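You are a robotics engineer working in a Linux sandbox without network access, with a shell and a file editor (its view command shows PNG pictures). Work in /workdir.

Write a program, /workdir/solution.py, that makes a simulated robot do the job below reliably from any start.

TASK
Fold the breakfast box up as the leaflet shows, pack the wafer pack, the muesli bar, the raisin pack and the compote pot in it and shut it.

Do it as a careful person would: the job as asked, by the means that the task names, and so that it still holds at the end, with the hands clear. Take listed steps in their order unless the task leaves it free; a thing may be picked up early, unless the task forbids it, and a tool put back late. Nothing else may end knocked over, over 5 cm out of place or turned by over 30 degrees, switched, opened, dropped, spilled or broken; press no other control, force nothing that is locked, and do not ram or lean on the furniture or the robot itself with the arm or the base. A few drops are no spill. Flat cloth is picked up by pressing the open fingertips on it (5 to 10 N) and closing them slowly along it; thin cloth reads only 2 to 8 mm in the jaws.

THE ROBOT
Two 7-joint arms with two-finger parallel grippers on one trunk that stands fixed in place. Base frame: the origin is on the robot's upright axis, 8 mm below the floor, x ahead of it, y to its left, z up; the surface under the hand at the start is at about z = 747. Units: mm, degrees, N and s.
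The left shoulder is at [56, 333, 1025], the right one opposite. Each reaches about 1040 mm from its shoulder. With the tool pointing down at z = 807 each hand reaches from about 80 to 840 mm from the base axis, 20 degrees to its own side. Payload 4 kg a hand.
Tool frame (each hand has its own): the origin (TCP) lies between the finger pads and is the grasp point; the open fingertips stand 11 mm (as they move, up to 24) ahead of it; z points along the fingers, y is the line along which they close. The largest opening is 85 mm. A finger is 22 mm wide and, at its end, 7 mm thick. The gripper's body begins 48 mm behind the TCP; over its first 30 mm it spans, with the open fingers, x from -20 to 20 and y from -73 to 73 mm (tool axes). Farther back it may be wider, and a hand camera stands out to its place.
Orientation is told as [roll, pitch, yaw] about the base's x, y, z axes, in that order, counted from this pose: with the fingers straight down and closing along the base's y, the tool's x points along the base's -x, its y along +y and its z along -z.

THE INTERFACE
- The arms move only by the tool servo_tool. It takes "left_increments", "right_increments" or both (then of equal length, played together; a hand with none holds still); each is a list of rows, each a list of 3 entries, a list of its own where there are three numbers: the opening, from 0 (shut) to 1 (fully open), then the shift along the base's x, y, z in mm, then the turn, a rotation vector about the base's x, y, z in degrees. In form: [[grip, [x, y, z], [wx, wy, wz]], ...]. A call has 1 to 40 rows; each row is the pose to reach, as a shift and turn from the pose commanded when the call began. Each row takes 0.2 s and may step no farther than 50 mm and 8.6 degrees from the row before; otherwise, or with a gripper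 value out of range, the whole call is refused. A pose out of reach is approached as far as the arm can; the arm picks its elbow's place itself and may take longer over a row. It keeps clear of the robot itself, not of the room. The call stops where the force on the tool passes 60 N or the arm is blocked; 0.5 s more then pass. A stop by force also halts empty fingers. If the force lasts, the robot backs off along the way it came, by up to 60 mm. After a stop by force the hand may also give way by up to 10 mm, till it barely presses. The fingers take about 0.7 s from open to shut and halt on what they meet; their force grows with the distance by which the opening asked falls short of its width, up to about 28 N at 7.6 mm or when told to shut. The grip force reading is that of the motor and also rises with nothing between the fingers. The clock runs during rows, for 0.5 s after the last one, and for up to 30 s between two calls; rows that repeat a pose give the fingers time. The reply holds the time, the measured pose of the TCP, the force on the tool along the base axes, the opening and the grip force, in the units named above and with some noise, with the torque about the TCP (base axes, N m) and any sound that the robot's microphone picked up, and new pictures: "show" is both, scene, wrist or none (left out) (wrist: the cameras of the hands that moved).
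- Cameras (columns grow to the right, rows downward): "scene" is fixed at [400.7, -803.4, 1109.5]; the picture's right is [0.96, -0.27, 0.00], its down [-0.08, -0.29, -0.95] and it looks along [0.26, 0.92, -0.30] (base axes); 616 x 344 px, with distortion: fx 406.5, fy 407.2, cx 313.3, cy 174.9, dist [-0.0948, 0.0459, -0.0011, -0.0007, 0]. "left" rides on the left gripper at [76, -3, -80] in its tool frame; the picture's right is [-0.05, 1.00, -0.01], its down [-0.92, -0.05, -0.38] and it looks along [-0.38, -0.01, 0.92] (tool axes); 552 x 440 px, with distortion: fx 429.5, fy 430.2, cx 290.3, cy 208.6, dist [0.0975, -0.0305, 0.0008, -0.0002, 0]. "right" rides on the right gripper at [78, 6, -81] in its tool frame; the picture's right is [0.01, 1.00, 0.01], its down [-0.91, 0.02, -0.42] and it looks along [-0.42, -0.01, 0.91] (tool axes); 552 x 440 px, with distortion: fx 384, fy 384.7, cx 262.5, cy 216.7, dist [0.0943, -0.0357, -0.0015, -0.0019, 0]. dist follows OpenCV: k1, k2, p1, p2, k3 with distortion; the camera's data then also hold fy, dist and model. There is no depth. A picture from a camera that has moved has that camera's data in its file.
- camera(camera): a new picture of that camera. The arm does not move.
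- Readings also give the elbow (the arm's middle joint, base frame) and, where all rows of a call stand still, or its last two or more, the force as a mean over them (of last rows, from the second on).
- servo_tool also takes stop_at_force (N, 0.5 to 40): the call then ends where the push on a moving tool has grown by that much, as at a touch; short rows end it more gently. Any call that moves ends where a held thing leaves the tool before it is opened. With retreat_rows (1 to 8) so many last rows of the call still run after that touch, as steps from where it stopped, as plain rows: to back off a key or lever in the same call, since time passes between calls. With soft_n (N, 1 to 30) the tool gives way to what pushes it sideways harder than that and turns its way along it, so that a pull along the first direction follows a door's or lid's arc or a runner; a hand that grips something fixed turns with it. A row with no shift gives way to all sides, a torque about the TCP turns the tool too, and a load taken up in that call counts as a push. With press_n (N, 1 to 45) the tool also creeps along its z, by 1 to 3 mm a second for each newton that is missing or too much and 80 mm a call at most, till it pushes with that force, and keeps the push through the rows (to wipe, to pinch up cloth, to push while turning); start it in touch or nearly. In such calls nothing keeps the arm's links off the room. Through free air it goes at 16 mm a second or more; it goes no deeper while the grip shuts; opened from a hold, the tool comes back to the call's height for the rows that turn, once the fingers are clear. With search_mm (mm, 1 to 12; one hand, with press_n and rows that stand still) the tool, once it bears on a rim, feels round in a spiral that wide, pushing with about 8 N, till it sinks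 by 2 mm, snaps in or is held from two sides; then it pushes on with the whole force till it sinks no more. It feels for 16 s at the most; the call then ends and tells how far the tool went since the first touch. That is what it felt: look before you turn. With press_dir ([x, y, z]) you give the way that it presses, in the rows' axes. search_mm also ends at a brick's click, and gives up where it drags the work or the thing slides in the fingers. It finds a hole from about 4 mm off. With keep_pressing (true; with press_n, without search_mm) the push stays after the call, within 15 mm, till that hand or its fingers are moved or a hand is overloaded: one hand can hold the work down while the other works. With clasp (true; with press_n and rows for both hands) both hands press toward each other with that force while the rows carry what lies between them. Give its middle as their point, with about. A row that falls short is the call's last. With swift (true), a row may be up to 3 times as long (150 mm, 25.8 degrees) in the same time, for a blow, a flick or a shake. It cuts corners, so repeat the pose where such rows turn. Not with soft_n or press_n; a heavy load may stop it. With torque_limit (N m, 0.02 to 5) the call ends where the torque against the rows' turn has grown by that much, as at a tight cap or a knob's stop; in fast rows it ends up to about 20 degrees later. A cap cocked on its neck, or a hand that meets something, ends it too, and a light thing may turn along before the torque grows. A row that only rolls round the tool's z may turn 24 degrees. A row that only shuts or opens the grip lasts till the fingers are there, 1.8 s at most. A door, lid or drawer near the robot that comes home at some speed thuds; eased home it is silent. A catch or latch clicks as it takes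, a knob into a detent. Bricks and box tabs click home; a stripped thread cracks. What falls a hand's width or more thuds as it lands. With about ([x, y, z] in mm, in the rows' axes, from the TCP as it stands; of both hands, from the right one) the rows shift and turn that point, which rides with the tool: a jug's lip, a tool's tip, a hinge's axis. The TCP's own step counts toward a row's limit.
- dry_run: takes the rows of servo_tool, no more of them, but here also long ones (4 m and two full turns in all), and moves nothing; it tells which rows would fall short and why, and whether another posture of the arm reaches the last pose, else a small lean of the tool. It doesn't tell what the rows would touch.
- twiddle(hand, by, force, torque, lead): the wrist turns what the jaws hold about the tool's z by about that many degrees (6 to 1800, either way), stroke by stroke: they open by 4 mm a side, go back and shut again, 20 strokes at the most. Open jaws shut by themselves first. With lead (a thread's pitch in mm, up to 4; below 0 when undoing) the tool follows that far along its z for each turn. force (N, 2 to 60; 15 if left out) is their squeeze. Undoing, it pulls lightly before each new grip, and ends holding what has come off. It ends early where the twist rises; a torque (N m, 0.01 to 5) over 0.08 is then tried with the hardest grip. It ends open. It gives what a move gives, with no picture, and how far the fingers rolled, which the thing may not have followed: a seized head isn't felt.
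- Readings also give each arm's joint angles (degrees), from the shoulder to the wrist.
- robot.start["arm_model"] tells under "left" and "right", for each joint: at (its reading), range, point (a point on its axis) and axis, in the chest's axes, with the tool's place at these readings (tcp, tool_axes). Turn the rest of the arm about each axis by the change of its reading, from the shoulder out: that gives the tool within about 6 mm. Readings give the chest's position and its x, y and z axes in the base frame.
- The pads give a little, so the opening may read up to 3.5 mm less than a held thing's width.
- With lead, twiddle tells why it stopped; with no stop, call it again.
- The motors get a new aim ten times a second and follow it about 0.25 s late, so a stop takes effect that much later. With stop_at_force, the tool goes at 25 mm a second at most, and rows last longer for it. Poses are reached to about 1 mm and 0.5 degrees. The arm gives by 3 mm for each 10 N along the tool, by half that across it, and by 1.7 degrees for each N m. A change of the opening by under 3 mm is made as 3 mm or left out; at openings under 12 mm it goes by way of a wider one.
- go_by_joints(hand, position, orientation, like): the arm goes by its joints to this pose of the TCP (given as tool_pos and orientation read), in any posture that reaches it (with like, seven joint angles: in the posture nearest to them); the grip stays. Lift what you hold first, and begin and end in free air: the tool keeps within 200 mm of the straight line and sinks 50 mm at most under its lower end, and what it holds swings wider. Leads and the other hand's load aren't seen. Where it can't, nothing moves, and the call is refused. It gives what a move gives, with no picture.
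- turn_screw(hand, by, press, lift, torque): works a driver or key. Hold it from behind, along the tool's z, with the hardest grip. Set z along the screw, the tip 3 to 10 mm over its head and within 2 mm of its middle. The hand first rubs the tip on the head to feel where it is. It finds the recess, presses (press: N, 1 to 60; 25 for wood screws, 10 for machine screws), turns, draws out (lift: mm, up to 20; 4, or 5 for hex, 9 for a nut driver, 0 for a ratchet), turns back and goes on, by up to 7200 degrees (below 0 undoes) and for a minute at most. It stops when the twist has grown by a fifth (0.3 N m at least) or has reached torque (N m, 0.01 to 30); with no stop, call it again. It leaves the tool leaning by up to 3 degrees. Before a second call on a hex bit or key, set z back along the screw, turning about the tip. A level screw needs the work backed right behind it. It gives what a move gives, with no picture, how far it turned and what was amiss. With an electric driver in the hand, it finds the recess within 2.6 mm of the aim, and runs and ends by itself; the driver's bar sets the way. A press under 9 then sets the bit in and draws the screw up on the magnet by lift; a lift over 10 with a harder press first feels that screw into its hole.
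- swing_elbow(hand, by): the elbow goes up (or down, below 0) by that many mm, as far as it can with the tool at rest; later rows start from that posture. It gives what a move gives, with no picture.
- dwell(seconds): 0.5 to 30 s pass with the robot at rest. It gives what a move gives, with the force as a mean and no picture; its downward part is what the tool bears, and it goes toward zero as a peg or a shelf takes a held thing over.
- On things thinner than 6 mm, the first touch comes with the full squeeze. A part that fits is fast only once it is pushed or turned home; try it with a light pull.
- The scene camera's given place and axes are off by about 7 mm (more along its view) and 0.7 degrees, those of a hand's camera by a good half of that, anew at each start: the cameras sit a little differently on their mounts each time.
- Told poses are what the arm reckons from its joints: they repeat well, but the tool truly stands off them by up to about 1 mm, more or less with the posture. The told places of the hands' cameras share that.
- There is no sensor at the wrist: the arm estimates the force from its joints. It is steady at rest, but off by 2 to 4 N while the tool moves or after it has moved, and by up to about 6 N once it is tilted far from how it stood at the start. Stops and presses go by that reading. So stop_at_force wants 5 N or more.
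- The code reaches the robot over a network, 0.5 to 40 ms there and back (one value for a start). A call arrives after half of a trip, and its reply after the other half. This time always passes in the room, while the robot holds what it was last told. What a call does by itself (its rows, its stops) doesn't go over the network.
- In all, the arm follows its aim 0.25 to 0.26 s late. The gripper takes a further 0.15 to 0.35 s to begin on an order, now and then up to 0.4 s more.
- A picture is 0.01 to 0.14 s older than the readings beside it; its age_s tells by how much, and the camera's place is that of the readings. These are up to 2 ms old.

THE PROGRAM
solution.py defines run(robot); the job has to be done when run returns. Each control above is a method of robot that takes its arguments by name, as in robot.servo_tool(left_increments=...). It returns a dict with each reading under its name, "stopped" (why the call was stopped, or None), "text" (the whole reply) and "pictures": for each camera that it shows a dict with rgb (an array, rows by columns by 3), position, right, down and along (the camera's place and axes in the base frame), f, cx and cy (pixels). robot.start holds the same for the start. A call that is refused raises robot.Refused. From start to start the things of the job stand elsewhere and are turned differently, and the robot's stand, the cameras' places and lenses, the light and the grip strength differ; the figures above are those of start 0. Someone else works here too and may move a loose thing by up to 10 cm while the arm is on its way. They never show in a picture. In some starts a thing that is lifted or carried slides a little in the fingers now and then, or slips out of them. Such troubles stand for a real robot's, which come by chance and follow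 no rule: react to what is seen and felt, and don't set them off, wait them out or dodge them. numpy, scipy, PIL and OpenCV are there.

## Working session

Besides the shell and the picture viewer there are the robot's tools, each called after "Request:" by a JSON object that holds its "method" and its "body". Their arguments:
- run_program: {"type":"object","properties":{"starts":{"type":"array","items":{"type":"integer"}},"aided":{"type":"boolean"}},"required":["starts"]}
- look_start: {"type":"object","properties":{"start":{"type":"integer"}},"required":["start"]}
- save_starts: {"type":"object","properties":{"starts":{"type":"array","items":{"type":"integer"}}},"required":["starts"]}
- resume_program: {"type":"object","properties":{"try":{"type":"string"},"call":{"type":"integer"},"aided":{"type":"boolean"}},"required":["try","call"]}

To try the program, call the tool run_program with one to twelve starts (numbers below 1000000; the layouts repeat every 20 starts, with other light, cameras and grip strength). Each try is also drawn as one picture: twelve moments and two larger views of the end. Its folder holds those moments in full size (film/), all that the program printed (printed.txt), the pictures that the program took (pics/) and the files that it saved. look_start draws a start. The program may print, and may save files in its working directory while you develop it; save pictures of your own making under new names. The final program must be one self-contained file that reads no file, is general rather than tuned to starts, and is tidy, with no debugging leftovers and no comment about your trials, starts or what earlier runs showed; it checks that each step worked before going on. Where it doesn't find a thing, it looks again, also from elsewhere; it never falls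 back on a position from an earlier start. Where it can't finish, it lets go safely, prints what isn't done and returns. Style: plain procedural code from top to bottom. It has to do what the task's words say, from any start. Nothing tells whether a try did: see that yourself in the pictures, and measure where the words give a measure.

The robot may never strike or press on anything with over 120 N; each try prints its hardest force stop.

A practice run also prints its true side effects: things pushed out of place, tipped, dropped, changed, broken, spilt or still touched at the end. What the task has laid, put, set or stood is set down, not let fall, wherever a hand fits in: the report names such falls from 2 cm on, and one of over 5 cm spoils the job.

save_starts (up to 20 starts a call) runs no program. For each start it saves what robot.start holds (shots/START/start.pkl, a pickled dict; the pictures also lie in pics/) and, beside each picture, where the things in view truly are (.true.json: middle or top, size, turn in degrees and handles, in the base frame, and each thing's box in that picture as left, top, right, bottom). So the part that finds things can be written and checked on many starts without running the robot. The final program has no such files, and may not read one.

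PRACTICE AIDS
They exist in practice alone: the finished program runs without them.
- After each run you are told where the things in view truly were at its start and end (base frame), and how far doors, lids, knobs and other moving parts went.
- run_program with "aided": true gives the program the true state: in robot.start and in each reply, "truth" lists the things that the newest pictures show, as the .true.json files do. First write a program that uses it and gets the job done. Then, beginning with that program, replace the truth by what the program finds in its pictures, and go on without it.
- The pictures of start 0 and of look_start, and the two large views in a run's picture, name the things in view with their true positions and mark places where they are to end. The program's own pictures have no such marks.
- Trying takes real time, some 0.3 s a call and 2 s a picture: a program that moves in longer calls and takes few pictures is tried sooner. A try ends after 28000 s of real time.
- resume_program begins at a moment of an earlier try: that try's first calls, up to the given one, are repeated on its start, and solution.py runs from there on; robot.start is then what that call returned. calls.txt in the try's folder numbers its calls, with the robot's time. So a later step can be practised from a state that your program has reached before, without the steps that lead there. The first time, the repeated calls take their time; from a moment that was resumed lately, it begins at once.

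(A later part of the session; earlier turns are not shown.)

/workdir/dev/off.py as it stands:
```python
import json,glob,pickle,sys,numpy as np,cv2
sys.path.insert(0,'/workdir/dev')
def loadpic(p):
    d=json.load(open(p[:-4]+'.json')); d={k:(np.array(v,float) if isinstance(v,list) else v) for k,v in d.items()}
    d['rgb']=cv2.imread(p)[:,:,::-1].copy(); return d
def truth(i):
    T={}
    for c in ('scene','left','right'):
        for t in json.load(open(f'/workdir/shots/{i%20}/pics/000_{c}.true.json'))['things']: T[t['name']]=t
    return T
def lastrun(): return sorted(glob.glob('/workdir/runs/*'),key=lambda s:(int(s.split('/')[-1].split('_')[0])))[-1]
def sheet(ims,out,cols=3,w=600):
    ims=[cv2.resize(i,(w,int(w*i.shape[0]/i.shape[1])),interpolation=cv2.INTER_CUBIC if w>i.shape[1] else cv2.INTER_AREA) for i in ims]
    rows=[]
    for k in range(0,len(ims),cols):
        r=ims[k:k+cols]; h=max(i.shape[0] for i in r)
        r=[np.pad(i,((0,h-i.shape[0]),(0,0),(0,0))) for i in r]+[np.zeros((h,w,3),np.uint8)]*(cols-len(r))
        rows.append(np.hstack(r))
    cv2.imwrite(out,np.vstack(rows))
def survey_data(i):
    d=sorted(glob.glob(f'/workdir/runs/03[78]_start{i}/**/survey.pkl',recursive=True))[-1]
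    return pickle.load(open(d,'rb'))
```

```bash
cd /workdir && cat dev/j1.py
```

```text
# ---------------------------------------------------------------- poses

def lean(degrees):
    """The tool's z, in the box frame, of a hand that leans that far toward the front."""
    return -np.array([0, np.sin(np.radians(degrees)), np.cos(np.radians(degrees))])


def tips_at(point, z=-W, x=U, opening=0.0):
    """The pose with the middle between the fingertips at point; all in the box frame."""
    axes = tool_axes(S["axes"] @ z, S["axes"] @ x)
    return world(point) - axes[:, 2] * tip_reach(opening), axes, opening


def corner_at(point, way, z=-W, x=U, opening=0.0):
    """The pose whose fingertips reach just as low as point, and just as far along way."""
    tcp, axes, _ = tips_at(point, z, x, opening)
    corners = np.array([(a * 11, b * (7 + opening / 2), 0) for a in (-1, 1) for b in (-1, 1)]) @ axes.T
    way = S["axes"] @ way
    return tcp - way * (corners @ way).max() - W * corners[:, 2].min(), axes, opening


def forced(hand, pose, force):
    return pushing(hand, pose, S["axes"] @ np.asarray(force, float))


def jaws_at(end, v, w, tilt, opening, force=(0, 0, 0), finger=0):
    """The hand of that end, leaning outward, with its outer finger (1), inner finger (-1) or middle (0) at v, w."""
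    z = lean(end * tilt)
    middle = np.array([0, v, w]) - end * finger * np.cross(U, z) * opening / 2
    return forced(S[ENDS[end]], tips_at(middle, z, U, opening), force)


def upright(yaw=0.0, pitch=0.0, roll=0.0):
    """Tool axes with the fingers down and, at yaw 0, the camera on the side away from the robot."""
    return rot(W, yaw) @ rot(V, -pitch) @ rot(U, roll) @ np.diag([1.0, -1.0, -1.0])


def looking(hand, target, distance, axes):
    pic, (tcp, tool) = S["start"]["pictures"][hand], told_pose(S["start"], hand)
    sight = (np.array(pic["position"]) + distance * np.array(pic["along"]) - tcp) @ tool
    return np.asarray(target, float) - axes @ sight, axes, 85.0


def raised(pose, by, opening=None):
    return pose[0] + by * W, pose[1], pose[2] if opening is None else opening


def shoulder(hand):
    return np.array(S["start"]["chest position"]) + S["start"]["arm_model"][hand]["point"][1]


def in_reach(hand, pose):
    return 255 < np.linalg.norm(pose[0] - WRIST * pose[1][:, 2] - shoulder(hand)) < 712


def travel(hand, pose, clear, **options):
    """Goes to pose, keeping the TCP at least clear above the table on the way."""
    here = S["cmd"][hand]
    way = [raised(p, max(0, S["table"] + clear - p[0][2])) for p in (here, pose)]
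    near = np.linalg.norm((here[0] - pose[0])[:2]) < 40
    return move({hand: [pose] if near else way + [pose]}, **{"step": 42, "turn": 8.4, **options})


def stand_back(*hands):
    move({h: [raised(S["cmd"][h], max(0, S["table"] + 260 - S["cmd"][h][0][2])),
              (np.array([460, 1.45 * shoulder(h)[1], S["table"] + 300]), upright(), 85.0)] for h in hands}, step=42, turn=8.4)


# ---------------------------------------------------------------- looking round

def look_round():
    """Pictures of the whole work top, from several places high above it."""
    pics = []
    stand_back(*HANDS)
    for x, y, distance, pitch in ((560, 520, 520, 20), (760, 230, 600, 45), (480, 230, 570, 10)):
        move({h: looking(h, [x, y * np.sign(shoulder(h)[1]), S["table"]], distance, upright(0, pitch)) for h in HANDS}, step=42, turn=8.4)
        pics += [take(h) for h in HANDS]
    stand_back(*HANDS)
    return pics


def feel_table(hand):
    """The table's height, by a touch on the middle of the blank."""
    travel(hand, tips_at([0, -70, 22]), 120)
    if not move({hand: tips_at([0, -70, -15])}, step=2, stop_at_force=8)["stopped"]:
        raise RuntimeError("the table wasn't felt")
    height = S["cmd"][hand][0][2] - tip_reach(0) - 2.4
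    move({hand: tips_at([0, -70, 60])})
    return height


def survey():
    for hand in HANDS:
        pose = (np.array([460, 1.2 * shoulder(hand)[1], 1060]), upright(), 85.0)
        jump(hand, pose, easy_posture(hand, pose))
    for _ in range(3):
        pics = look_round()
        learn_table_tint(pics)
        set_box(560, 0, 0)
        search_box(pics, range(0, 360, 5))
        if fit_box(pics, cameras=HANDS, height=True) < 0.4:
            continue
        for end in ENDS:
            hand = S[ENDS[end]]
            for yaw, pitch in ((-80, 10), (0, 20), (80, 10)):
                move({hand: looking(hand, world([0, 115 * end - 75, 0]), 400, upright(yaw, pitch))}, step=42, turn=8.4)
                pics.append(take(hand))
            stand_back(hand)
        if fit_box(pics, cameras=HANDS, height=True) > 0.6:
            break
    else:
        raise RuntimeError("the flat box wasn't found")
    learn_card_tint(pics[-6:])
    heights = []
    for hand in HANDS:
        if in_reach(hand, tips_at([0, -70, 100])):
            heights.append(feel_table(hand))
            stand_back(hand)
    S["table"] = min(heights, default=S["table"])
    set_box(*S["box"])
    fit_box(pics, cameras=HANDS, searches=(5, 3))
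    pics = [corrected(p, S["fix"][p["camera"]]) for p in pics]
    map_table(pics)
    for name in FOOD:
        spot_food(pics, name)
    for name in FOOD:
        if name not in S["food"]:
            find_food(name)


# ---------------------------------------------------------------- handling the food

def spot_food(pics, name):
    """Notes where these pictures show the food; gives the places that might be it, the likeliest first, if they don't."""
    fits = sorted((fit_food(pics, name, spot, 60) for spot in colour_spots(pics, name)), key=lambda f: -f[1])
    if fits and fits[0][1] > 0.7:
        S["food"][name] = fits[0][0]
    return [place for place, fit in fits if fit > 0.15]


def close_up(name, place):
    hand, target = HANDS[int(place[1] < 0)], np.array([*place[:2], S["table"]])
    out = (target - shoulder(hand))[:2]
    for yaw, pitch in ((0, np.clip((np.linalg.norm(out) - 350) / 8, 0, 45)), (30, 45)):
        if name not in S["food"]:
            travel(hand, looking(hand, target, 400, upright(np.degrees(np.arctan2(out[1], out[0])) + yaw, pitch)), 260)
            spot_food([take(hand)], name)
    stand_back(hand)


def find_food(name):
    """Looks where the food was last seen, then all over the table."""
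    stand_back(*HANDS)
    places = [S["food"].pop(name)] if name in S["food"] else []
    for _ in range(3):
        for place in places:
            if name not in S["food"]:
                close_up(name, place)
        if name in S["food"]:
            return
        places = spot_food(look_round(), name)
    raise RuntimeError(f"the {name} wasn't found")


def obstacles(but):
    """Points on all that stands up from the table: the other food and the raised panels."""
    points = [np.zeros((1, 3))]
    rings = [np.split(food_corners(n, p), 2)[1] for n, p in S["food"].items() if n != but]
    for ring in rings + [world(np.split(c, 2)[1]) for c in folded(S["angles"]).values()]:
        rim = np.vstack(np.linspace(ring, np.roll(ring, -1, 0), 80 // len(ring)))
        points += [rim, (rim + ring.mean(0)) / 2]
    points = np.vstack(points)
    return points[np.abs(points[:, 2] - S["table"]) > 5]


def clearance(pose, points):
    """The least distance from the hand (fingers, knuckles, body, camera) to these points."""
    tcp, axes, opening = pose
    local = (points - tcp) @ axes
    local[:, 1] = np.abs(local[:, 1])
    tip, half = tip_reach(opening), opening / 2
    low = np.array([(-11, half, tip - 40), (-20, -half - 31, -75), (-50, -50, -WRIST), (40, -60, -130)])
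    high = np.array([(11, half + 13, tip), (20, half + 31, tip - 40), (50, 50, -70), (110, 60, -65)])
    out = np.maximum(low - local[:, None], local[:, None] - high)
    return (np.linalg.norm(np.maximum(out, 0), axis=2) + np.minimum(out.max(2), 0)).min()


def choose_grasp(name, for_box):
    """The hand and its open pose round the food; for_box, only across its width and nearly upright. None if it's hemmed in."""
    x, y, yaw, length, width, height = S["food"][name]
    turns = [(t, width) for t in range(0, 360, 15 if name == POT else 180)]
    turns += [(t, length) for t in (90, 270) if length < 72 and name != POT and not for_box]
    points, best = obstacles(name), (-np.inf, None, None)
    for turn, across in turns:
        heading = (yaw + turn + 180) % 360 - 180
        for pitch in (0, 10, -10, 20) + (() if for_box else (30, 40, 48)) if abs(heading) < 115 else ():
            for roll, shift, play in [(0, s, p) for s in ((0, -18, 18) if length > 80 else (0,)) for p in (16, 8)] + [(8, 0, 16), (-8, 0, 16)]:
                axes, opening = upright(heading, pitch, roll), min(85, across + play)
                tips = np.array([x, y, S["table"] + 6 + 0.15 * abs(pitch) + 0.3 * abs(roll)]) + rot(W, heading)[:, 0] * (shift + 0.12 * pitch)
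                pose = (tips - axes[:, 2] * tip_reach(across), axes, opening)
                hands = [h for h in HANDS if in_reach(h, pose) and in_reach(h, raised(pose, 70))]
                score = play / 4 - 0.15 * abs(pitch) - 0.4 * abs(roll) - 0.12 * abs(shift) - 0.01 * abs(heading) - (across > width)
                if hands and score > best[0]:
                    gap = clearance(pose, points)
                    score += 2 * min(gap - 5, 0) + 0.2 * min(clearance(pose, S["fence"]) - 15, 0)
                    hand = S["front"] if S["front"] in hands and y * shoulder(S["front"])[1] > 0 else hands[-1 if S["front"] == "left" else 0]
                    best = max(best, (score if gap > 0 else -np.inf, hand, pose), key=lambda b: b[0])
    return best[1:]


def held_width(name, pose):
    corners = food_corners(name, S["food"][name])
    return np.ptp(corners @ unit(pose[1][:, 1] * [1, 1, 0]))


def carry_height():
    """How high the TCP has to be for a held food to pass over everything."""
    return max(26, np.vstack(list(folded(S["angles"]).values()))[:, 2].max()) + 45


def squeeze(hand, width):
    """Shuts the jaws on a food bit by bit, till they hold it with the few newtons that leave no dent."""
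    tcp, axes, _ = S["cmd"][hand]
    opening = width + 1.2
    while opening > width - 5:
        force = move({hand: (tcp, axes, opening)}, hold=2)[hand + "_grip_force"]
        force = (force + S["robot"].dwell(seconds=0.5)[hand + "_grip_force"]) / 2
        if force > 3.2:
            return True
        move({hand: (tcp, axes, opening + 3.5)}, hold=1)
        opening -= (4.6 - force) / 3.6
    return False


def grips(hand):
    return S["last"][hand + "_grip_force"] > 1.3


def pick_up(name, for_box):
    """Takes the food and lifts it a little. Gives the hand and the pose that it took it in, or None if no grasp fits."""
    for _ in range(8):
        hand, pose = choose_grasp(name, for_box)
        if hand is None:
            return None
        travel(hand, raised(pose, 70, 85.0), carry_height())
        before = S["food"][name]
        place, fit = fit_food([take(hand)], name, before, 30)
        if fit < 0.6:
            find_food(name)
            continue
        S["food"][name] = place
        turn = 0 if name == POT else (place[2] - before[2] + 90) % 180 - 90
        if np.linalg.norm(place[:2] - before[:2]) > 6 or abs(turn) > 5:
            continue
        pose = moved_with(pose, before, place, turn)
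        move({hand: raised(pose, 28)}, step=15)
        move({hand: pose}, step=5, stop_at_force=6)
        if S["cmd"][hand][0][2] - pose[0][2] < 5 and squeeze(hand, held_width(name, pose)):
            pose = S["cmd"][hand]
            if not move({hand: raised(pose, 12)}, step=6, carrying=True)["stopped"] and grips(hand):
                S["held"] = hand
                return hand, pose
        release(hand)
        find_food(name)
    raise RuntimeError(f"the {name} couldn't be picked up")


def moved_with(pose, origin, goal, turn):
    """The pose after what it holds has gone from origin to goal and turned about the upright."""
    origin, goal = np.array([*origin[:2], 0]), np.array([*goal[:2], 0])
    return goal + rot(W, turn) @ (pose[0] - origin), rot(W, turn) @ pose[1], pose[2]


def release(hand):
    pose = (*S["cmd"][hand][:2], min(85, max(S["last"][hand + "_opening"] + 9, S["cmd"][hand][2])))
    move({hand: pose}, hold=2)
    S["held"] = None
    move({hand: raised(pose, 70)}, step=15)


def set_down(name, hand, grasp, goal, heading, floor=0.0):
    """Carries the held food to goal, the tool's x toward heading, and lowers it till it stands. False if it got lost or stuck."""
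    turn = heading - np.degrees(np.arctan2(grasp[1][1, 0], grasp[1][0, 0]))
    pose = raised(moved_with(grasp, S["food"][name], goal, turn), floor)
    stopped = travel(hand, raised(pose, 32), carry_height(), step=30, turn=7, carrying=True)["stopped"]
    if stopped or not grips(hand):
        S["food"][name][:2] = S["cmd"][hand][0][:2]
        return False
    move({hand: raised(pose, -1)}, step=5, stop_at_force=6, carrying=True)
    S["food"][name][:3] = *goal[:2], S["food"][name][2] + turn
    return S["cmd"][hand][0][2] - pose[0][2] < 12


# ---------------------------------------------------------------- making room

def footprint(box, rectangles):
    """A map of these rectangles (u from, to, v from, to) with the box at that place."""
    here = S["box"]
    set_box(*box)
    rings = [to_map(world([(u, v, 0) for u in r[:2] for v in r[2:]])) for r in rectangles]
    set_box(*here)
    return draw_solids(S["top"].shape, rings).astype(np.uint8)


def work_place():
    """Where the box is best folded: square to the robot, on the table, clear of what stands behind it and in reach of both hands."""
    y, yaw = (100, 0) if S["front"] == "left" else (-100, 180)
    behind = (S["top"] == 0) & S["inside"]

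    def cost(x):
        overhang = (footprint((x, y, yaw), [(-108, 0, -300, 150)]) & ~S["inside"]).sum()
        return overhang + (footprint((x, y, yaw), [(0, 230, -300, 150)]) & behind).sum() + 2 * abs(x - 480)

    return np.array([min(range(400, 556, 5), key=cost), y, S["box"][2] + (yaw - S["box"][2] + 180) % 360 - 180])


def park(name):
    """Moves the food to the nearest free spot out of the way."""
    for _ in range(4):
        taken = pick_up(name, False)
        if taken is None:
            return False
        hand, grasp = taken
        others = draw_solids(S["top"].shape, [to_map(food_corners(n, p)) for n, p in S["food"].items() if n != name])
        room = cv2.distanceTransform((S["top"] & ~S["busy"] & (others == 0)).astype(np.uint8), cv2.DIST_L2, 5) * MAP_CELL
        grid = level_grid(MAP_CORNER + MAP_HALF, MAP_HALF, MAP_CELL, 0)[..., :2]
        far = np.linalg.norm(grid - shoulder(hand)[:2], axis=2)
        cost = np.linalg.norm(grid - S["food"][name][:2], axis=2) + 20 * np.maximum(66 - room, 0) + 20 * np.maximum(np.abs(far - 500) - 160, 0)
        stands = set_down(name, hand, grasp, grid[np.unravel_index(cost.argmin(), cost.shape)], 0)
        put_by(hand)
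        stand_back(hand)
        if stands:
            return True
        find_food(name)
    raise RuntimeError(f"the {name} couldn't be moved out of the way")


def put_by(hand):
    """Lets go; what the hand may still hold is first lowered onto whatever is under it."""
    pose = S["cmd"][hand]
    above = pose[0][2] - S["table"] - tip_reach(pose[2]) - 6
    if above > 10 and grips(hand):
        move({hand: raised(pose, -above)}, step=5, stop_at_force=8)
    release(hand)


def make_room():
    goal = S["goal"] = work_place()
    S["busy"] = footprint(goal, [(-200, 200, -380, 230), (-70, 130, -480, 320)]) > 0
    for box in np.linspace(S["box"], goal, 12):
        S["busy"] |= footprint(box, [(-165, 165, -310, 160), (-110, 110, -362, 215)]) > 0
    for _ in range(4):
        waiting = [n for n, p in S["food"].items() if (draw_solids(S["top"].shape, [to_map(food_corners(n, p))]) * S["busy"]).any()]
        if all([park(name) for name in waiting]):
            return
    raise RuntimeError("the food round the box couldn't be moved out of the way")


def slide_blank():
    """Both hands press their fingertips on the blank and draw it to the work place."""
    def spots(w):
        return {S[ENDS[end]]: corner_at([0, 125 * end - 80, w], 0 * V, lean(12 * end) + 0.15 * U) for end in ENDS}

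    for _ in range(5):
        look_at_box(-1, -130)
        here, miss = S["box"], S["box"] - S["goal"]
        miss[2] = (miss[2] + 180) % 360 - 180
        if np.linalg.norm(miss[:2]) < 12 and abs(miss[2]) < 3:
            return
        for hand, pose in spots(14).items():
            travel(hand, pose, 120)
        first, ways = spots(2.5), {h: [] for h in HANDS}
        move({h: pushing(h, first[h], -28 * W) for h in HANDS}, step=5)
        for box in np.linspace(here, here - miss, 9)[1:]:
            set_box(*box)
            for hand, pose in spots(2.5).items():
                ways[hand].append(pushing(hand, pose, 10 * unit(pose[0] - first[hand][0]) - 28 * W))
        move(ways, step=8, turn=3)
        move({h: [spots(4)[h], spots(14)[h], spots(120)[h]] for h in HANDS})
    raise RuntimeError("the box couldn't be drawn into reach")
```

```bash
cd /workdir && cat dev/j2.py
```

```text
# ---------------------------------------------------------------- folding

def loose_panels():
    """The panels whose place hangs on a crease that is bent but not locked."""
    loose = set()
    for name, (parent, *_) in PANELS.items():
        if parent in loose or (S["angles"].get(name) and name not in S["locked"]):
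            loose.add(name)
    return loose


def look_at_box(end, v):
    """The hand of that end looks at the box about v, and the box frame is set anew. Gives the picture."""
    hand = S[ENDS[end]]
    for attempt in range(4):
        z = lean(end * (20, 8)[attempt % 2]) + 0.15 * U
        travel(hand, looking(hand, world([0, v, 20]), 400 + 30 * attempt, tips_at([0, 0, 0], z)[1]), 130)
        pic, before = take(hand), S["box"]
        if fit_box([pic], loose_panels()) > 0.5:
            return pic
        set_box(*before)
        search_box([pic], before[2] + np.arange(-45, 46, 3))
        if np.linalg.norm(S["box"][:2] - before[:2]) > 200 or fit_box([pic], loose_panels()) < 0.5:
            set_box(*before)
    raise RuntimeError("the box was lost from sight")


def hold(end, v, force, tilt=25):
    """The hand of that end pins the card to the table at v; the other hand then sees where it lies."""
    hand, z = S[ENDS[end]], lean(end * tilt)
    for _ in range(3):
        spot = world([0, v, 0])
        travel(hand, tips_at([0, v, 12], z), 130, step=30)
        move({hand: [tips_at([0, v, 3], z), forced(hand, tips_at([0, v, 2.5], z), -force * W)]}, step=8)
        stopped = S["last"]["stopped"]
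        look_at_box(-end, v - 60 * end)
        if not stopped and np.linalg.norm(world([0, v, 0]) - spot) < 10:
            return
        move({hand: raised(S["cmd"][hand], 130)}, step=15)
        look_at_box(-end, v - 60 * end)
    raise RuntimeError("the box couldn't be held down")


def unhold(end, v, tilt=25):
    hand, z = S[ENDS[end]], lean(end * tilt)
    move({hand: [tips_at([0, v, 12], z), tips_at([0, v + 15 * end, 120], z)]}, step=20)
    look_at_box(end, v + 60 * end)


def raise_edge(hand, hinge, out, along, radius, x, push, lift, rest=0.0, shut=True):
    """Lifts a flat panel by its cut edge: two fingertips press on that edge and step down it in turn as it rises."""
    def at(finger, angle, below, n, up, rise, ahead, opening=36, off=0):
        closing = unit(along * 42 + W * rise - out * ahead)
        facing = unit((out - closing * (out @ closing)) * [1, 1, 0])
        facing = unit(facing - closing * (facing @ closing))
        z = np.cross(closing, facing)
        edge = hinge + (radius + off) * np.cos(np.radians(angle)) * out + (radius * np.sin(np.radians(angle)) - below) * W
        middle = edge + 21 * finger * along + 11 * facing - closing * finger * (opening / 2 + 3)
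        return forced(hand, tips_at(middle, -z * np.sign(z[2]), facing * np.sign(facing @ x), opening), up * W - n * out)

    step = np.degrees(np.arcsin(7 / radius))
    if rest < step:
        travel(hand, at(1, 0, -8, 0, 0, -1, 5, off=10), 115, step=30)
        move({hand: [at(1, 0, 0, 0, -3, -1, 5, off=8), at(1, 0, 0.5, 0, -4, -1, 5), at(1, 0, 0.5, push, -4, -1, 5)]}, step=5)
        move({hand: [at(1, step, 0, push, lift / 2, 7, 5), at(1, step, 0, push, lift / 2, 7, 0),
                     at(-1, step, 7, 0.8 * push, lift / 2, 7, -5)]}, step=4, turn=3)
    else:
        travel(hand, at(-1, min(rest, 40), 7, 0, 0, 7, -5, off=20), 115, step=30)
    arc = [(a, k) for a, k in ((14, 1), (22, 1), (30, 0.7), (38, 0.35), (47, 0)) if a > min(rest, 40)]
    move({hand: [at(-1, a, 7, 0.7 * push, lift, 7 * k, -5 * k, 36 * k if shut else 36) for a, k in arc]}, step=radius / 7)


def crease(end, name, middle, along, x, wanted, wait):
    """Raises a panel and bends it on so far that it springs back to about the wanted angle."""
    hand, (_, out, place, outline) = S[ENDS[end]], PANELS[name]
    radius = (np.array(outline) @ out[:2]).max() - place
    hinge, top, rest = out * place + middle, wanted / 0.72 + 31, 0.0

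    def at(angle, force, r=radius - 10):
        turn = rot(np.cross(out, W), angle)
        point = hinge - 34 * along + 1.5 * W + turn @ (r * out - 1.5 * W)
        return forced(hand, corner_at(point, -out, 0.17 * along - W, x), force * turn @ W)

    for _ in range(4):
        raise_edge(hand, hinge, out, along, radius, x, 15, 3, rest)
        move({hand: [at(a, 6) for a in np.linspace(60, top, 6)]}, step=12)
        S["robot"].dwell(seconds=wait)
        clear = at(0.4 * top, 0, radius + 5)
        move({hand: [at(a, 0) for a in np.linspace(top - 20, 0.5 * top, 4)] + [clear, raised(clear, 50)]}, step=20)
        rest = measure([look_at_box(end, hinge[1] + 45 * end)], name, 0, 125)
        if rest > wanted - 10:
            return
        top = min(175, top + (wanted - rest) * (rest > wanted / 2))
    raise RuntimeError(f"the {name} of the box wouldn't stay up")


def fold_ear(end, side):
    hand, name, z = S[ENDS[end]], f"{SIDES[side]} {ENDS[end]} ear", lean(8 * end)
    stand = rot(np.cross(side * U, W), 88)
    hinge = np.array([side * 96.5, end * 83.2, 1.5]) + stand @ (30 * side * U)

    def at(angle, gap=0):
        turn = stand @ rot(np.cross(end * V, W), angle)
        face = turn @ W
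        return tips_at(hinge + turn @ (40 * end * V) - face * (1.5 + gap + 11 * abs(face[0]) + 10 * abs(face[1])), z)

    for _ in range(3):
        travel(hand, at(-60, 8), 120, step=30)
        move({hand: [at(a) for a in np.linspace(-45, 155, 14)]}, step=15)
        S["robot"].dwell(seconds=3)
        move({hand: [at(135), at(110, 8), raised(at(110, 8), 65)]}, step=20)
        if measure([look_at_box(end, 60 * end)], name, -30, 120) > 65:
            return
    raise RuntimeError(f"the {name} of the box wouldn't stay in")


def fold_sides_and_ears():
    hold(-1, -15, 45)
    crease(1, "far side", 6 * V, -V, U, 88, 4)
    unhold(-1, -15)
    hold(1, 15, 45)
    crease(-1, "near side", -6 * V, V, U, 88, 4)
    move({S["front"]: tips_at([0, 15, 20], lean(25))}, step=15)
    hold(1, 45, 35)
    fold_ear(-1, 1)
    fold_ear(-1, -1)
    unhold(1, 45)
    hold(-1, -45, 35)
    fold_ear(1, -1)
    fold_ear(1, 1)


def right_sides():
    hand = S["front"]
    for side in SIDES:
        way = [forced(hand, corner_at([side * u, 55, w], -side * U, lean(10)), -side * n * U)
               for u, w, n in ((120, 40, 0), (97, 40, 4), (110, 42, 0), (110, 95, 0))]
        travel(hand, way[0], 125, step=30)
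        move({hand: way[1:] + [tips_at([0, 110, 100], lean(10))]})


def raise_front_wall():
    """Bends the front wall up far enough for a finger to get under it."""
    hand, rest = S["front"], 0.0
    for _ in range(4):
        raise_edge(hand, 86.6 * V, V, U, 109.7, V, 12, 1.5, rest, shut=False)
        move({hand: [corner_at(86.6 * V + rot(U, a) @ (100 * V), -V, x=V, opening=36) for a in (54, 64)]}, step=15, hold=3)
        move({hand: corner_at([0, 205, 85], -V, x=V, opening=36)})
        rest = measure([look_at_box(1, 80)], "front wall", 0, 60)
        if rest > 15:
            return
    raise RuntimeError("the front wall couldn't be raised")


def roll_front_wall():
    """Creases the wall's top in the fork of the fingers, stands the wall up, rolls it over the ears and pinches the tabs home."""
    hand = S["front"]

    def outer(v, w, tilt, opening, force=(0, 0, 0)):
        return jaws_at(1, v, w, tilt, opening, force, finger=1)

    def behind_wall(angle, tilt, opening):
        turn = rot(U, angle)
        return outer(*([0, 86.6, 1.5] + turn @ [0, 47, 0] + 1.5 * turn[2, 1] * V)[1:], tilt, opening, 5 * turn @ W)

    travel(hand, outer(210, 80, 40, 50), 130)
    move({hand: outer(204, 22, 40, 50)})
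    move({hand: [outer(170, 24, 40, 50), outer(128, 31, 40, 50), outer(128, 31, 40, 28), outer(128.5, 30.5, 40, 6)]}, step=15, hold=1)
    move({hand: [jaws_at(1, 131, 28, 20, 6), jaws_at(1, 135, 24, 0, 6), jaws_at(1, 138, 14, -40, 6, (0, 2, -6))]}, step=15)
    S["robot"].dwell(seconds=3)
    move({hand: [jaws_at(1, 140, 26, 15, 6), jaws_at(1, 146, 28, 25, 45), outer(150, 10, 45, 85)]}, step=15)
    move({hand: [behind_wall(a, tilt, 85) for a, tilt in ((10, 45), (30, 52), (50, 60), (70, 66), (88, 66))]}, step=12)
    move({hand: [behind_wall(89, 68, opening) for opening in range(82, 45, -4)]}, hold=1)
    move({hand: [outer(89, 47, 40, 47, (0, -2, -3)), outer(89, 45, 15, 46, -8 * W), outer(89, 42, 0, 44, -8 * W)]}, turn=5)
    for w, opening in ((29, 37), (22, 26), (4.5, 27)):
        move({hand: outer(88.5, w, 0, opening, -opening / 6 * W)}, step=4, hold=1)
    move({hand: [outer(88.5, 4.5, 0, 18), jaws_at(1, 83.2, 4.5, 0, 0)]}, step=3, hold=5)
    pinched = S["last"][hand + "_opening"]
    move({hand: jaws_at(1, 83.2, 8, 0, 30)}, hold=4)
    move({hand: [jaws_at(1, 83.2, 75, 0, 30), jaws_at(1, 82, 70, 0, 0)]}, hold=3)
    move({hand: [jaws_at(1, 82, 57, 0, 0), jaws_at(1, 82, 56, 0, 0, -20 * W)]}, step=4)
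    move({hand: jaws_at(1, 82, 110, 0, 0)})
    if not 6 < pinched < 12:
        raise RuntimeError("the front wall's tabs didn't go into their slots")
    S["locked"] = ["front wall", "wall top", "inner wall", "far side", "near side", "far front ear", "near front ear"]
    S["angles"].update(dict.fromkeys(S["locked"], 89.7))


def fold_front_wall():
    right_sides()
    raise_front_wall()
    roll_front_wall()
    look_at_box(1, 40)
    unhold(-1, -45)


def fold_wings_and_flap():
    look_at_box(-1, -260)
    hold(1, -200, 42, 20)
    crease(-1, "flap", 0 * U, U, -V, 50, 0.5)
    for side in SIDES.values():
        crease(-1, side + " wing", -236 * V, V, U, 98, 4)
    unhold(1, -200, 20)


def raise_lid():
    """Lifts the lid by its flap, then gets under it and stands the back wall up."""
    hand = S["back"]

    def on_flap(wall, opening, depth):
        angles = np.cumsum([wall, 0.3 * wall, S["angles"]["flap"] - 0.4 * wall])
        lengths = np.array([53, 163, depth])
        return jaws_at(-1, -86.6 - lengths @ np.cos(np.radians(angles)), 1.5 + lengths @ np.sin(np.radians(angles)), 90 - angles[2], opening)

    hold(1, 0, 30, 15)
    for _ in range(3):
        travel(hand, on_flap(0, 34, 110), 130)
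        move({hand: on_flap(0, 34, 22)}, step=20)
        if move({hand: on_flap(0, 0, 20)}, hold=2)[hand + "_opening"] > 1.5:
            break
        move({hand: [on_flap(0, 34, 22), on_flap(0, 34, 110)]}, step=10)
        measure([look_at_box(-1, -300)], "flap", 0, 125)
    else:
        raise RuntimeError("the lid couldn't be taken by its flap")
    move({hand: [on_flap(wall, 0, 20) for wall in np.linspace(8, 65, 8)]}, step=20, hold=4)
    move({hand: on_flap(65, 30, 20)}, hold=3)
    move({hand: [on_flap(65, 30, 65), jaws_at(-1, -260, 270, 20, 0), jaws_at(-1, -370, 120, 60, 0), jaws_at(-1, -340, 30, 68, 0)]}, step=25)
    move({hand: [jaws_at(-1, *(-86.6 * V - rot(U, -a) @ (r * V))[1:], 68, 0) for a, r in ((10, 185), (25, 175), (40, 165), (55, 150))]}, step=20)
    move({hand: jaws_at(-1, -135, 112, 72, 80, finger=-1)}, step=8)
    move({hand: jaws_at(-1, -88.1, 38, 72, 80, 6 * V, finger=1)}, step=8)
    S["robot"].dwell(seconds=5)
    move({hand: [jaws_at(-1, -150, 38, 72, 80, finger=1), jaws_at(-1, -260, 38, 72, 40, finger=1)]}, step=20)
    move({hand: [jaws_at(-1, -330, 70, 65, 40), jaws_at(-1, -340, 250, 30, 85)]})
    S["angles"].update({"back wall": 40, "lid": 8})
    unhold(1, 0, 15)
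    if measure([take(S["front"])], "back wall", 0, 90) < 25:
        raise RuntimeError("the lid wouldn't stay up")


# ---------------------------------------------------------------- packing and shutting

def see_packed(name):
    """The food's corners in the box frame, as the front hand sees them; None if it isn't where it was put."""
    pic = look_at_box(1, 0)
    place, fit = fit_food([pic], name, S["food"][name], 25, FLOOR)
    if fit < 0.6:
        return None
    S["food"][name] = place
    return in_box(food_corners(name, place))


def shove(name, side):
    """Pushes a long pack toward that side wall, leaving room for the lid's wing."""
    hand, (_, _, _, _, width, _) = S["front"], S["food"][name]
    corners = in_box(food_corners(name, S["food"][name]))
    start, v = (corners[:, 0] * side).min() - 6, corners[:, 1].mean()
    way = [corner_at([side * u, v, w], side * U, opening=40) for u, w in ((start, 9), (79 - width, 9), (74 - width, 10), (74 - width, 70))]
    travel(hand, way[0], 120, step=30)
    move({hand: way[1:3]}, step=6)
    move({hand: way[3]})
    S["food"][name][:2] = world([side * (79 - width / 2), v, 0])[:2]


def pack(name, side, face):
    """Sets the food in the box: lengthwise toward that side, or else in the middle lane with its outer face at v = face."""
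    for _ in range(5):
        look_at_box(1, 0)
        stand_back(*HANDS)
        taken = pick_up(name, True)
        if taken is None:
            if not park(name):
                break
            continue
        hand, grasp = taken
        half = S["food"][name][4] / 2
        lane = (S["food"]["wafer pack"][4] - S["food"]["muesli bar"][4]) / 2
        goal = [side * (53 - half), -4, 0] if side else [lane, face - np.sign(face) * half, 0]
        x = S["axes"] @ (V if side else U)
        stands = set_down(name, hand, grasp, world(goal), np.degrees(np.arctan2(x[1], x[0])), FLOOR)
        put_by(hand)
        stand_back(hand)
        if stands and see_packed(name) is not None:
            if side:
                shove(name, side)
            return
        find_food(name)
    raise RuntimeError(f"the {name} isn't packed")


def pack_food():
    pack("wafer pack", -1, 0)
    pack("muesli bar", 1, 0)
    pack("compote pot", 0, 44)
    pack("raisin pack", 0, -76)
    for name in FOOD:
        see_packed(name)


def shut_lid():
    """The back hand bends the lid over between its two fingers, while the front hand steadies the box and then tucks the flap in."""
    front, back = S["front"], S["back"]

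    def finger(v, w, force=(0, 0, 0)):
        return forced(front, corner_at([0, v, w], -V, lean(42)), force)

    def bending(angle, force=(0, 6, -2)):
        above = 16.5 + 1.5 * np.tan(np.radians(angle / 2))
        return jaws_at(-1, -88.1, 38, 90 - angle + np.degrees(np.arcsin(above * np.sin(np.radians(angle)) / 80)), 80, force, finger=1)

    look_at_box(1, 0)
    move({front: [finger(110, 100), finger(100, 30), finger(88.6, 30)]})
    move({back: [jaws_at(-1, -340, 250, 30, 80), jaws_at(-1, -330, 80, 65, 80), jaws_at(-1, -260, 38, 72, 80, finger=1)]})
    move({back: jaws_at(-1, -125, 38, 72, 80, finger=1)}, step=20)
    move({back: jaws_at(-1, -88.1, 38, 72, 80, 6 * V, finger=1)}, step=8)
    move({back: [bending(a) for a in (30, 45, 60)]}, turn=4)
    move({front: [finger(115, 40), finger(115, 125), finger(88, 118)]}, step=20)
    move({front: [finger(82, 100, -2 * V), finger(76, 84, -4 * V), finger(67, 72, -6 * V)], back: [bending(a) for a in (62, 66, 70)]}, step=6)
    move({front: finger(71, 59, -7 * V), back: bending(79, (0, 7, -6))}, step=4)
    move({front: [finger(90, 62), finger(95, 105), finger(55, 105)]}, step=15)
    move({front: finger(62, 56, -8 * W), back: bending(88)}, step=6)
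    S["robot"].dwell(seconds=5)
    move({front: finger(70, 120), back: jaws_at(-1, -130, 100, 14, 80, finger=1)}, step=10)
    S["angles"].update({"back wall": 88, "lid": 92, "flap": 88})
    S["locked"] = list(PANELS)
    stand_back(back)
    look_at_box(1, 0)
    stand_back(front)


STEPS = [survey, make_room, slide_blank, fold_sides_and_ears, fold_front_wall, fold_wings_and_flap, raise_lid, pack_food, shut_lid]
```

```bash
cd /workdir && cat dev/shim.py dev/ed.py dev/lab2.py; cat dev/mk.py 2>/dev/null
```

```text
import pickle, base64, zlib, sys, types, traceback, time
SHORT={'right side':'Rs','left side':'Ls','right front ear':'Rfe','left front ear':'Lfe','right back ear':'Rbe','left back ear':'Lbe','front wall':'Fw','wall top':'Top','inner wall':'In','back wall':'Bw','lid':'Lid','right lid wing':'Rw','left lid wing':'Lw','lid flap':'Fl'}
D={'calls':0,'truth':{},'shown':{}}
def note(s): open('log.txt','a').write(s+'\n')
def r1(x): return np.round(np.asarray(x,float),1).tolist()
def flat_truth(reply):
    t=reply.get('truth',[])
    return t.get('things',t) if isinstance(t,dict) else t
def true_name(n):
    far,near=('left','right') if S['front']=='left' else ('right','left')
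    return 'breakfast box '+n.replace('far',far).replace('near',near).replace('wing','lid wing').replace('flap','lid flap')
def where():
    f=sys._getframe(2); out=[]
    while f and f.f_code.co_name!='run':
        if not f.f_code.co_name.startswith(('_','<')) and f.f_code.co_name not in('move','take','travel','call'): out.append(f'{f.f_code.co_name}:{f.f_lineno-f.f_code.co_firstlineno}')
        f=f.f_back
    return '<'.join(out[:2])
def changes(T):
    s=''
    for n,k in SHORT.items():
        t=T.get('breakfast box '+n)
        if t and abs(t['now']-D['shown'].get(k,0))>1.5: s+=f" {k}={t['now']:.0f}"; D['shown'][k]=t['now']
    b=T.get('breakfast box')
    if b and 'box' in S: s+=f" box{r1(in_box(b['centre'])-[0,0,1.5])} {(b['yaw']-S['box'][2])%360-180:.1f}"+(f" tilt{b['tilt']}" if b.get('tilt') else '')
    return s
def _wrap(robot):
    ns=types.SimpleNamespace(start=robot.start,Refused=robot.Refused)
    for name in ('servo_tool','camera','dry_run','go_by_joints','dwell','swing_elbow'):
        def call(_n=name,**kw):
            r=getattr(robot,_n)(**kw); D['calls']+=1
            if _n=='servo_tool' and 'left the tool' in (r['stopped'] or ''): note('!h '+where()+' '+r['stopped'][:200])
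            if _n=='camera':
                D['new']={t['name']:t for t in flat_truth(r)}; D['truth'].update(D['new'])
            return r
        setattr(ns,name,call)
    return ns
_move,_take,_fit_box,_fit_food=move,take,fit_box,fit_food
def move(paths,**k):
    r=_move(paths,**k); w=where(); s=f"m {w} c{D['calls']} t={r['time']:.0f}"
    if 'box' in S:
        for h in paths:
            p,a=told_pose(r,h); s+=f" {h[0]}{r1(in_box(p+a[:,2]*tip_reach(min(85,r[h+'_opening']))))} F{np.round(np.array(r[h+'_contact_force'])@S['axes']).astype(int).tolist()} o{r[h+'_opening']} g{r[h+'_grip_force']:.0f}"
    if WATCH and any(x in w for x in WATCH):
        T={}
        for c in ('scene',*paths): S['robot'].camera(camera=c); T.update(D['new'])
        s+=changes(T)
    note(s)
    for l in r['text'].split('\n'):
        if 'reach' in l or 'stopped in' in l or 'heard' in l: note(f'!! {w} '+l[:170])
    return r
def take(camera):
    if D.get('aided'):
        for c in ('scene',*HANDS):
            if c!=camera and 'look_at_box' in where() and EXTRA: S['robot'].camera(camera=c)
    p=_take(camera)
    with open('takes.pkl','ab') as f:
        pickle.dump(dict(call=D['calls'],where=where(),camera=camera,truth=dict(D['truth']),new=list(D['new']),last={k:v for k,v in S['last'].items() if k not in('pictures','truth','text','arm_model')},
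            pic={k:v for k,v in p.items() if k in('f','fy','cx','cy','dist','told')},png=cv2.imencode('.png',p['rgb'])[1],S={k:S[k] for k in ('box','table','angles','locked','fix','grey','brown','food') if k in S}),f)
    return p
def fit_box(pics,*a,**k):
    q=_fit_box(pics,*a,**k); note(f"b {where()} c{D['calls']} q={q:.2f}"+changes(D['truth'])); return q
def fit_food(pics,name,*a,**k):
    pl,q=_fit_food(pics,name,*a,**k); t=D['truth'].get(name)
    if pl is not None and (q>.5 or 'spot' not in where()): note(f"f {where()} c{D['calls']} {name[:6]} q={q:.2f} {np.round(pl[:5]).astype(int).tolist()} uv{r1(in_box([*pl[:2],0])[:2])}"+(f" err {r1(pl[:2]-t['centre'][:2])} w{pl[4]-t['size'][1]:.1f}" if t else ''))
    return pl,q
_measure=globals().get('measure')
def measure(pics,name,*a,**k):
    t=D['truth'].get(true_name(name),{}).get('now')
    if _measure is None: S['angles'][name]=v=t
    else: v=_measure(pics,name,*a,**k)
    note(f"a {where()} c{D['calls']} {name} {v:.0f} true {t}"); return v
def run(robot):
    robot=_wrap(robot); begin(robot); first=0; D['aided']='truth' in robot.start
    D['truth'].update({t['name']:t for t in flat_truth(robot.start)})
    steps=[f if callable(f) else f[0] for f in STEPS]
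    if RESUME:
        st=pickle.loads(zlib.decompress(base64.b64decode(RESUME[1]))); D['calls']=st.pop('calls'); S.update(st); first=[f.__name__ for f in steps].index(RESUME[0])+1
    for f in steps[first:]:
        try: f()
        except Exception as e:
            note('XX '+f.__name__+' '+(repr(e) if isinstance(e,RuntimeError) else traceback.format_exc()[-700:])); return
        S['last']=robot.dwell(seconds=0.5)
        st={k:v for k,v in S.items() if k not in('robot','last')}; st['calls']=D['calls']
        st['start']={**S['start'],'pictures':{c:{k:v for k,v in p.items() if k!='rgb'} for c,p in S['start']['pictures'].items()}}
        open(f'state_{f.__name__}.pkl','wb').write(zlib.compress(pickle.dumps(st)))
        note(f"== {f.__name__} c{D['calls']} t={S['last']['time']:.0f}")
        if f.__name__==UNTIL: break
import re
def sub(f,a,b):
    p=f'/workdir/dev/{f}.py'; s=open(p).read(); assert s.count(a)==1,(f,a,s.count(a)); open(p,'w').write(s.replace(a,b))
def put(f,text,before=None):
    """replace (or insert before) whole top-level functions"""
    p=f'/workdir/dev/{f}.py'; s=open(p).read()
    for part in re.split(r'\n\n\n(?=def )',text.strip('\n')):
        name=re.match(r'def (\w+)',part).group(1)
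        m=re.search(r'^def '+name+r'\(.*?(?=\n\n\n|\n?\Z)',s,re.S|re.M)
        if m: s=s[:m.start()]+part+s[m.end():]
        elif before: i=s.index('def '+before+'('); s=s[:i]+part+'\n\n\n'+s[i:]
        else: s=s.rstrip('\n')+'\n\n\n'+part+'\n'
    open(p,'w').write(s)
def drop(f,name):
    p=f'/workdir/dev/{f}.py'; s=open(p).read(); s,n=re.subn(r'^def '+name+r'\(.*?(\n\n\n|\n?\Z)','',s,1,re.S|re.M); assert n; open(p,'w').write(s)
import sys,time,zlib,types; sys.path.insert(0,'/workdir/dev')
from off import *
for f in ('core','see','j1','j2'): exec(compile(open(f'/workdir/dev/{f}.py').read(),f'/workdir/dev/{f}.py','exec'))
def state(run,stage):
    S.clear(); S.update(pickle.loads(zlib.decompress(open(f'/workdir/runs/{run}/state_{stage}.pkl','rb').read())))
def takes(run):
    out=[]
    with open(f'/workdir/runs/{run}/takes.pkl','rb') as f:
        while True:
            try: out.append(pickle.load(f))
            except EOFError: return out
def restore(t):
    import copy
    S.update(copy.deepcopy(t['S'])); S['last']=t['last']
    if 'box' in S: set_box(*S['box'])
    p=dict(t['pic']); p['rgb']=cv2.imdecode(t['png'],1); p['position']=p['told'][0]; p['right'],p['down'],p['along']=p['told'][1]
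    return prepared(p,t['camera'])
def draw_box(p,k=2,col=(0,0,255),im=None,only=None):
    im=cv2.resize(p['rgb'][:,:,::-1],None,fx=k,fy=k,interpolation=cv2.INTER_CUBIC) if im is None else im
    for n,c in folded(S['angles']).items():
        if only is None or n in only: cv2.polylines(im,[np.round(((project(p,world(c[len(c)//2:]))+.5)*k-.5)*16).clip(-1e5,1e5).astype(np.int32)],True,col,1,cv2.LINE_AA,4)
    return im
def true_name(n):
    far,near=('left','right') if S['front']=='left' else ('right','left')
    return 'breakfast box '+n.replace('far',far).replace('near',near).replace('wing','lid wing').replace('flap','lid flap')
def map_image():
    im=np.dstack([S['top']*150+S['inside']*40]*3).astype(np.uint8)
    if 'busy' in S: im[S['busy'],2]+=60
    for c in folded({}).values(): cv2.polylines(im,[to_map(world(c)).astype(np.int32)],True,(0,90,160),1)
    for n,p in S['food'].items(): cv2.fillConvexPoly(im,cv2.convexHull(to_map(food_corners(n,p)).astype(np.int32)),(255,0,0))
    for h in HANDS: cv2.circle(im,tuple(map(int,to_map(shoulder(h)))),330,(0,160,0),1)
    return im[::-1,::-1].copy()
```

View /workdir/start0/pics/000_scene.png

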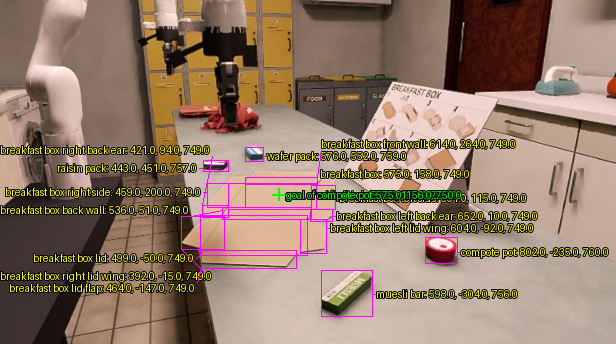

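```bash
cd /workdir && ls runs | tail -30 && cat dev/x1.py && cat dev/off.py dev/sh.py && nproc && free -g
```

```text
032_start11
033_start11
034_start11
035_start11
036_start11
037_start0
037_start1
037_start2
037_start3
037_start4
037_start5
037_start6
037_start7
037_start8
037_start9
038_start13
038_start15
039_start15
040_start13
041_start11
041_start15
041_start16
042_start11
043_start16
044_start1
044_start15
044_start16
044_start3
044_start6
044_start8
def xp():
    t=D['truth']['wafer pack']; c=np.array(t['centre']); h=HANDS[int(c[1]<0)]; w=t['size'][1]; S['table']=t['foot_top_z'][0]
    ax=upright((t['yaw']+90)%180-90); pose=(np.array([*c[:2],S['table']+6+tip_reach(w)]),ax,w+14.0)
    jump(h,raised(pose,120),easy_posture(h,raised(pose,120))); move({h:pose},step=15); s=f'X {w}:'; held=False
    for d in np.arange(-.9,4.6,.3):
        p=(*pose[:2],w-d); r=move({h:p},hold=2); g=np.mean([S['robot'].dwell(seconds=.5)[h+'_grip_force'] for _ in range(4)])
        s+=f" {d:.1f}:{r[h+'_opening']-w:.1f}/{g:.1f}"
        if g>.4 and not held:
            move({h:raised(p,8)},step=8,hold=5,carrying=True); S['robot'].camera(camera=h); held=D['truth']['wafer pack']['centre'][2]>c[2]+6; s+='H' if held else 'n'; move({h:p},step=4)
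        if held and g<.3 and d>1.2: break
        move({h:pose},hold=2)
    note(s); move({h:pose},hold=2); move({h:raised(pose,80)}); r=move({h:raised(pose,80,0)},hold=4); note(f"X shut {r[h+'_grip_force']}")
STEPS=[xp]
import json,glob,pickle,sys,numpy as np,cv2
sys.path.insert(0,'/workdir/dev')
def loadpic(p):
    d=json.load(open(p[:-4]+'.json')); d={k:(np.array(v,float) if isinstance(v,list) else v) for k,v in d.items()}
    d['rgb']=cv2.imread(p)[:,:,::-1].copy(); return d
def truth(i):
    T={}
    for c in ('scene','left','right'):
        for t in json.load(open(f'/workdir/shots/{i%20}/pics/000_{c}.true.json'))['things']: T[t['name']]=t
    return T
def lastrun(): return sorted(glob.glob('/workdir/runs/*'),key=lambda s:(int(s.split('/')[-1].split('_')[0])))[-1]
def sheet(ims,out,cols=3,w=600):
    ims=[cv2.resize(i,(w,int(w*i.shape[0]/i.shape[1])),interpolation=cv2.INTER_CUBIC if w>i.shape[1] else cv2.INTER_AREA) for i in ims]
    rows=[]
    for k in range(0,len(ims),cols):
        r=ims[k:k+cols]; h=max(i.shape[0] for i in r)
        r=[np.pad(i,((0,h-i.shape[0]),(0,0),(0,0))) for i in r]+[np.zeros((h,w,3),np.uint8)]*(cols-len(r))
        rows.append(np.hstack(r))
    cv2.imwrite(out,np.vstack(rows))
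def survey_data(i):
    d=sorted(glob.glob(f'/workdir/runs/03[78]_start{i}/**/survey.pkl',recursive=True))[-1]
    return pickle.load(open(d,'rb'))
import sys,argparse
from off import *
a=argparse.ArgumentParser(); a.add_argument('-r'); a.add_argument('-c',type=int,default=3); a.add_argument('-w',type=int,default=552); a.add_argument('-s',default='3:'); a.add_argument('-k',default=''); a.add_argument('-f',action='store_true'); a.add_argument('-crop')
a=a.parse_args()
r=glob.glob(f'/workdir/runs/{a.r}*')[0] if a.r else lastrun()
f=sorted(glob.glob(r+('/film/*.png' if a.f else f'/pics/*{a.k}.png')))
f=eval(f'f[{a.s}]') if ':' in a.s else [f[int(i)] for i in a.s.split(',')]
ims=[]
for n in f:
    im=cv2.imread(n)
    if a.crop and 'scene' in n:
        x0,y0,x1,y1=map(int,a.crop.split(',')); im=cv2.resize(im[y0:y1,x0:x1],(a.w,int(a.w*(y1-y0)/(x1-x0))),interpolation=cv2.INTER_CUBIC)
    cv2.putText(im,n.split('/')[-1][:-4],(4,16),0,0.55,(0,255,255),1); ims.append(im)
sheet(ims,'/workdir/tmp/a.png',a.c,a.w); print(r,len(f))
2
               total        used        free      shared  buff/cache   available
Mem:               3           0           3           0           0           3
Swap:              0           0           0
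```

```bash
cd /workdir && WD=420 ./G '^X' 044
```

```text
# 044_start1
X 43.0: -0.9:0.6/0.2 -0.6:0.6/0.1 -0.3:0.6/0.0 -0.0:0.2/1.1H 0.3:0.2/0.5 0.6:0.2/1.3 0.9:0.2/1.9 1.2:0.2/1.7 1.5:-0.2/2.6 1.8:-0.2/4.5 2.1:-0.2/4.8 2.4:-0.2/4.2 2.7:-0.2/5.4 3.0:-0.2/5.6 3.3:-0.2/5.5 3.6:-0.6/6.2 3.9:-0.6/7.7 4.2:-0.6/7.7 4.5:-1.0/8.6
X shut 16.7
# 044_start3
X 45.0: -0.9:0.9/0.1 -0.6:0.9/0.1 -0.3:-0.1/0.0 -0.0:-0.1/0.1 0.3:-0.1/0.1 0.6:-0.1/0.0 0.9:-0.5/1.2H 1.2:-0.1/0.8 1.5:-0.5/1.9 1.8:-1.1/2.9 2.1:-1.1/3.5 2.4:-1.1/3.5 2.7:-1.5/3.6 3.0:5.7/0.1
X shut 29.9
# 044_start6
X 46.0: -0.9:0.8/0.0 -0.6:0.8/0.0 -0.3:0.8/0.1 -0.0:0.1/0.5n 0.3:0.1/0.1 0.6:0.1/0.1 0.9:-0.3/1.5H 1.2:-0.6/2.1 1.5:-0.6/2.6 1.8:-0.6/2.8 2.1:-2.4/0.1
X shut 24.5
# 044_start8
X 42.0: -0.9:1.1/0.1 -0.6:0.5/0.1 -0.3:0.5/0.1 -0.0:0.5/0.1 0.3:0.5/0.0 0.6:-0.4/1.3H 0.9:0.0/0.9 1.2:-0.4/2.0 1.5:-0.4/3.3 1.8:-0.9/3.6 2.1:-1.5/0.8 2.4:-2.0/1.5 2.7:-2.0/1.1 3.0:-2.0/2.3 3.3:-2.4/3.0 3.6:-2.4/3.6 3.9:-3.9/1.1 4.2:-3.9/0.5 4.5:-4.4/1.9
X shut 30.6
# 044_start15
X 46.0: -0.9:1.5/0.0 -0.6:0.4/0.1 -0.3:0.4/0.2 -0.0:0.4/0.0 0.3:0.1/1.1H 0.6:0.1/1.7 0.9:0.1/1.9 1.2:0.1/1.8 1.5:-1.4/0.1
X shut 16.4
# 044_start16
X 45.0: -0.9:1.4/0.3 -0.6:0.6/0.1 -0.3:0.6/0.1 -0.0:0.6/0.1 0.3:0.2/1.1H 0.6:0.2/0.6 0.9:-0.2/1.5 1.2:-0.2/2.0 1.5:-0.2/2.3 1.8:-0.2/2.6 2.1:-2.1/0.1
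X shut 19.6
```

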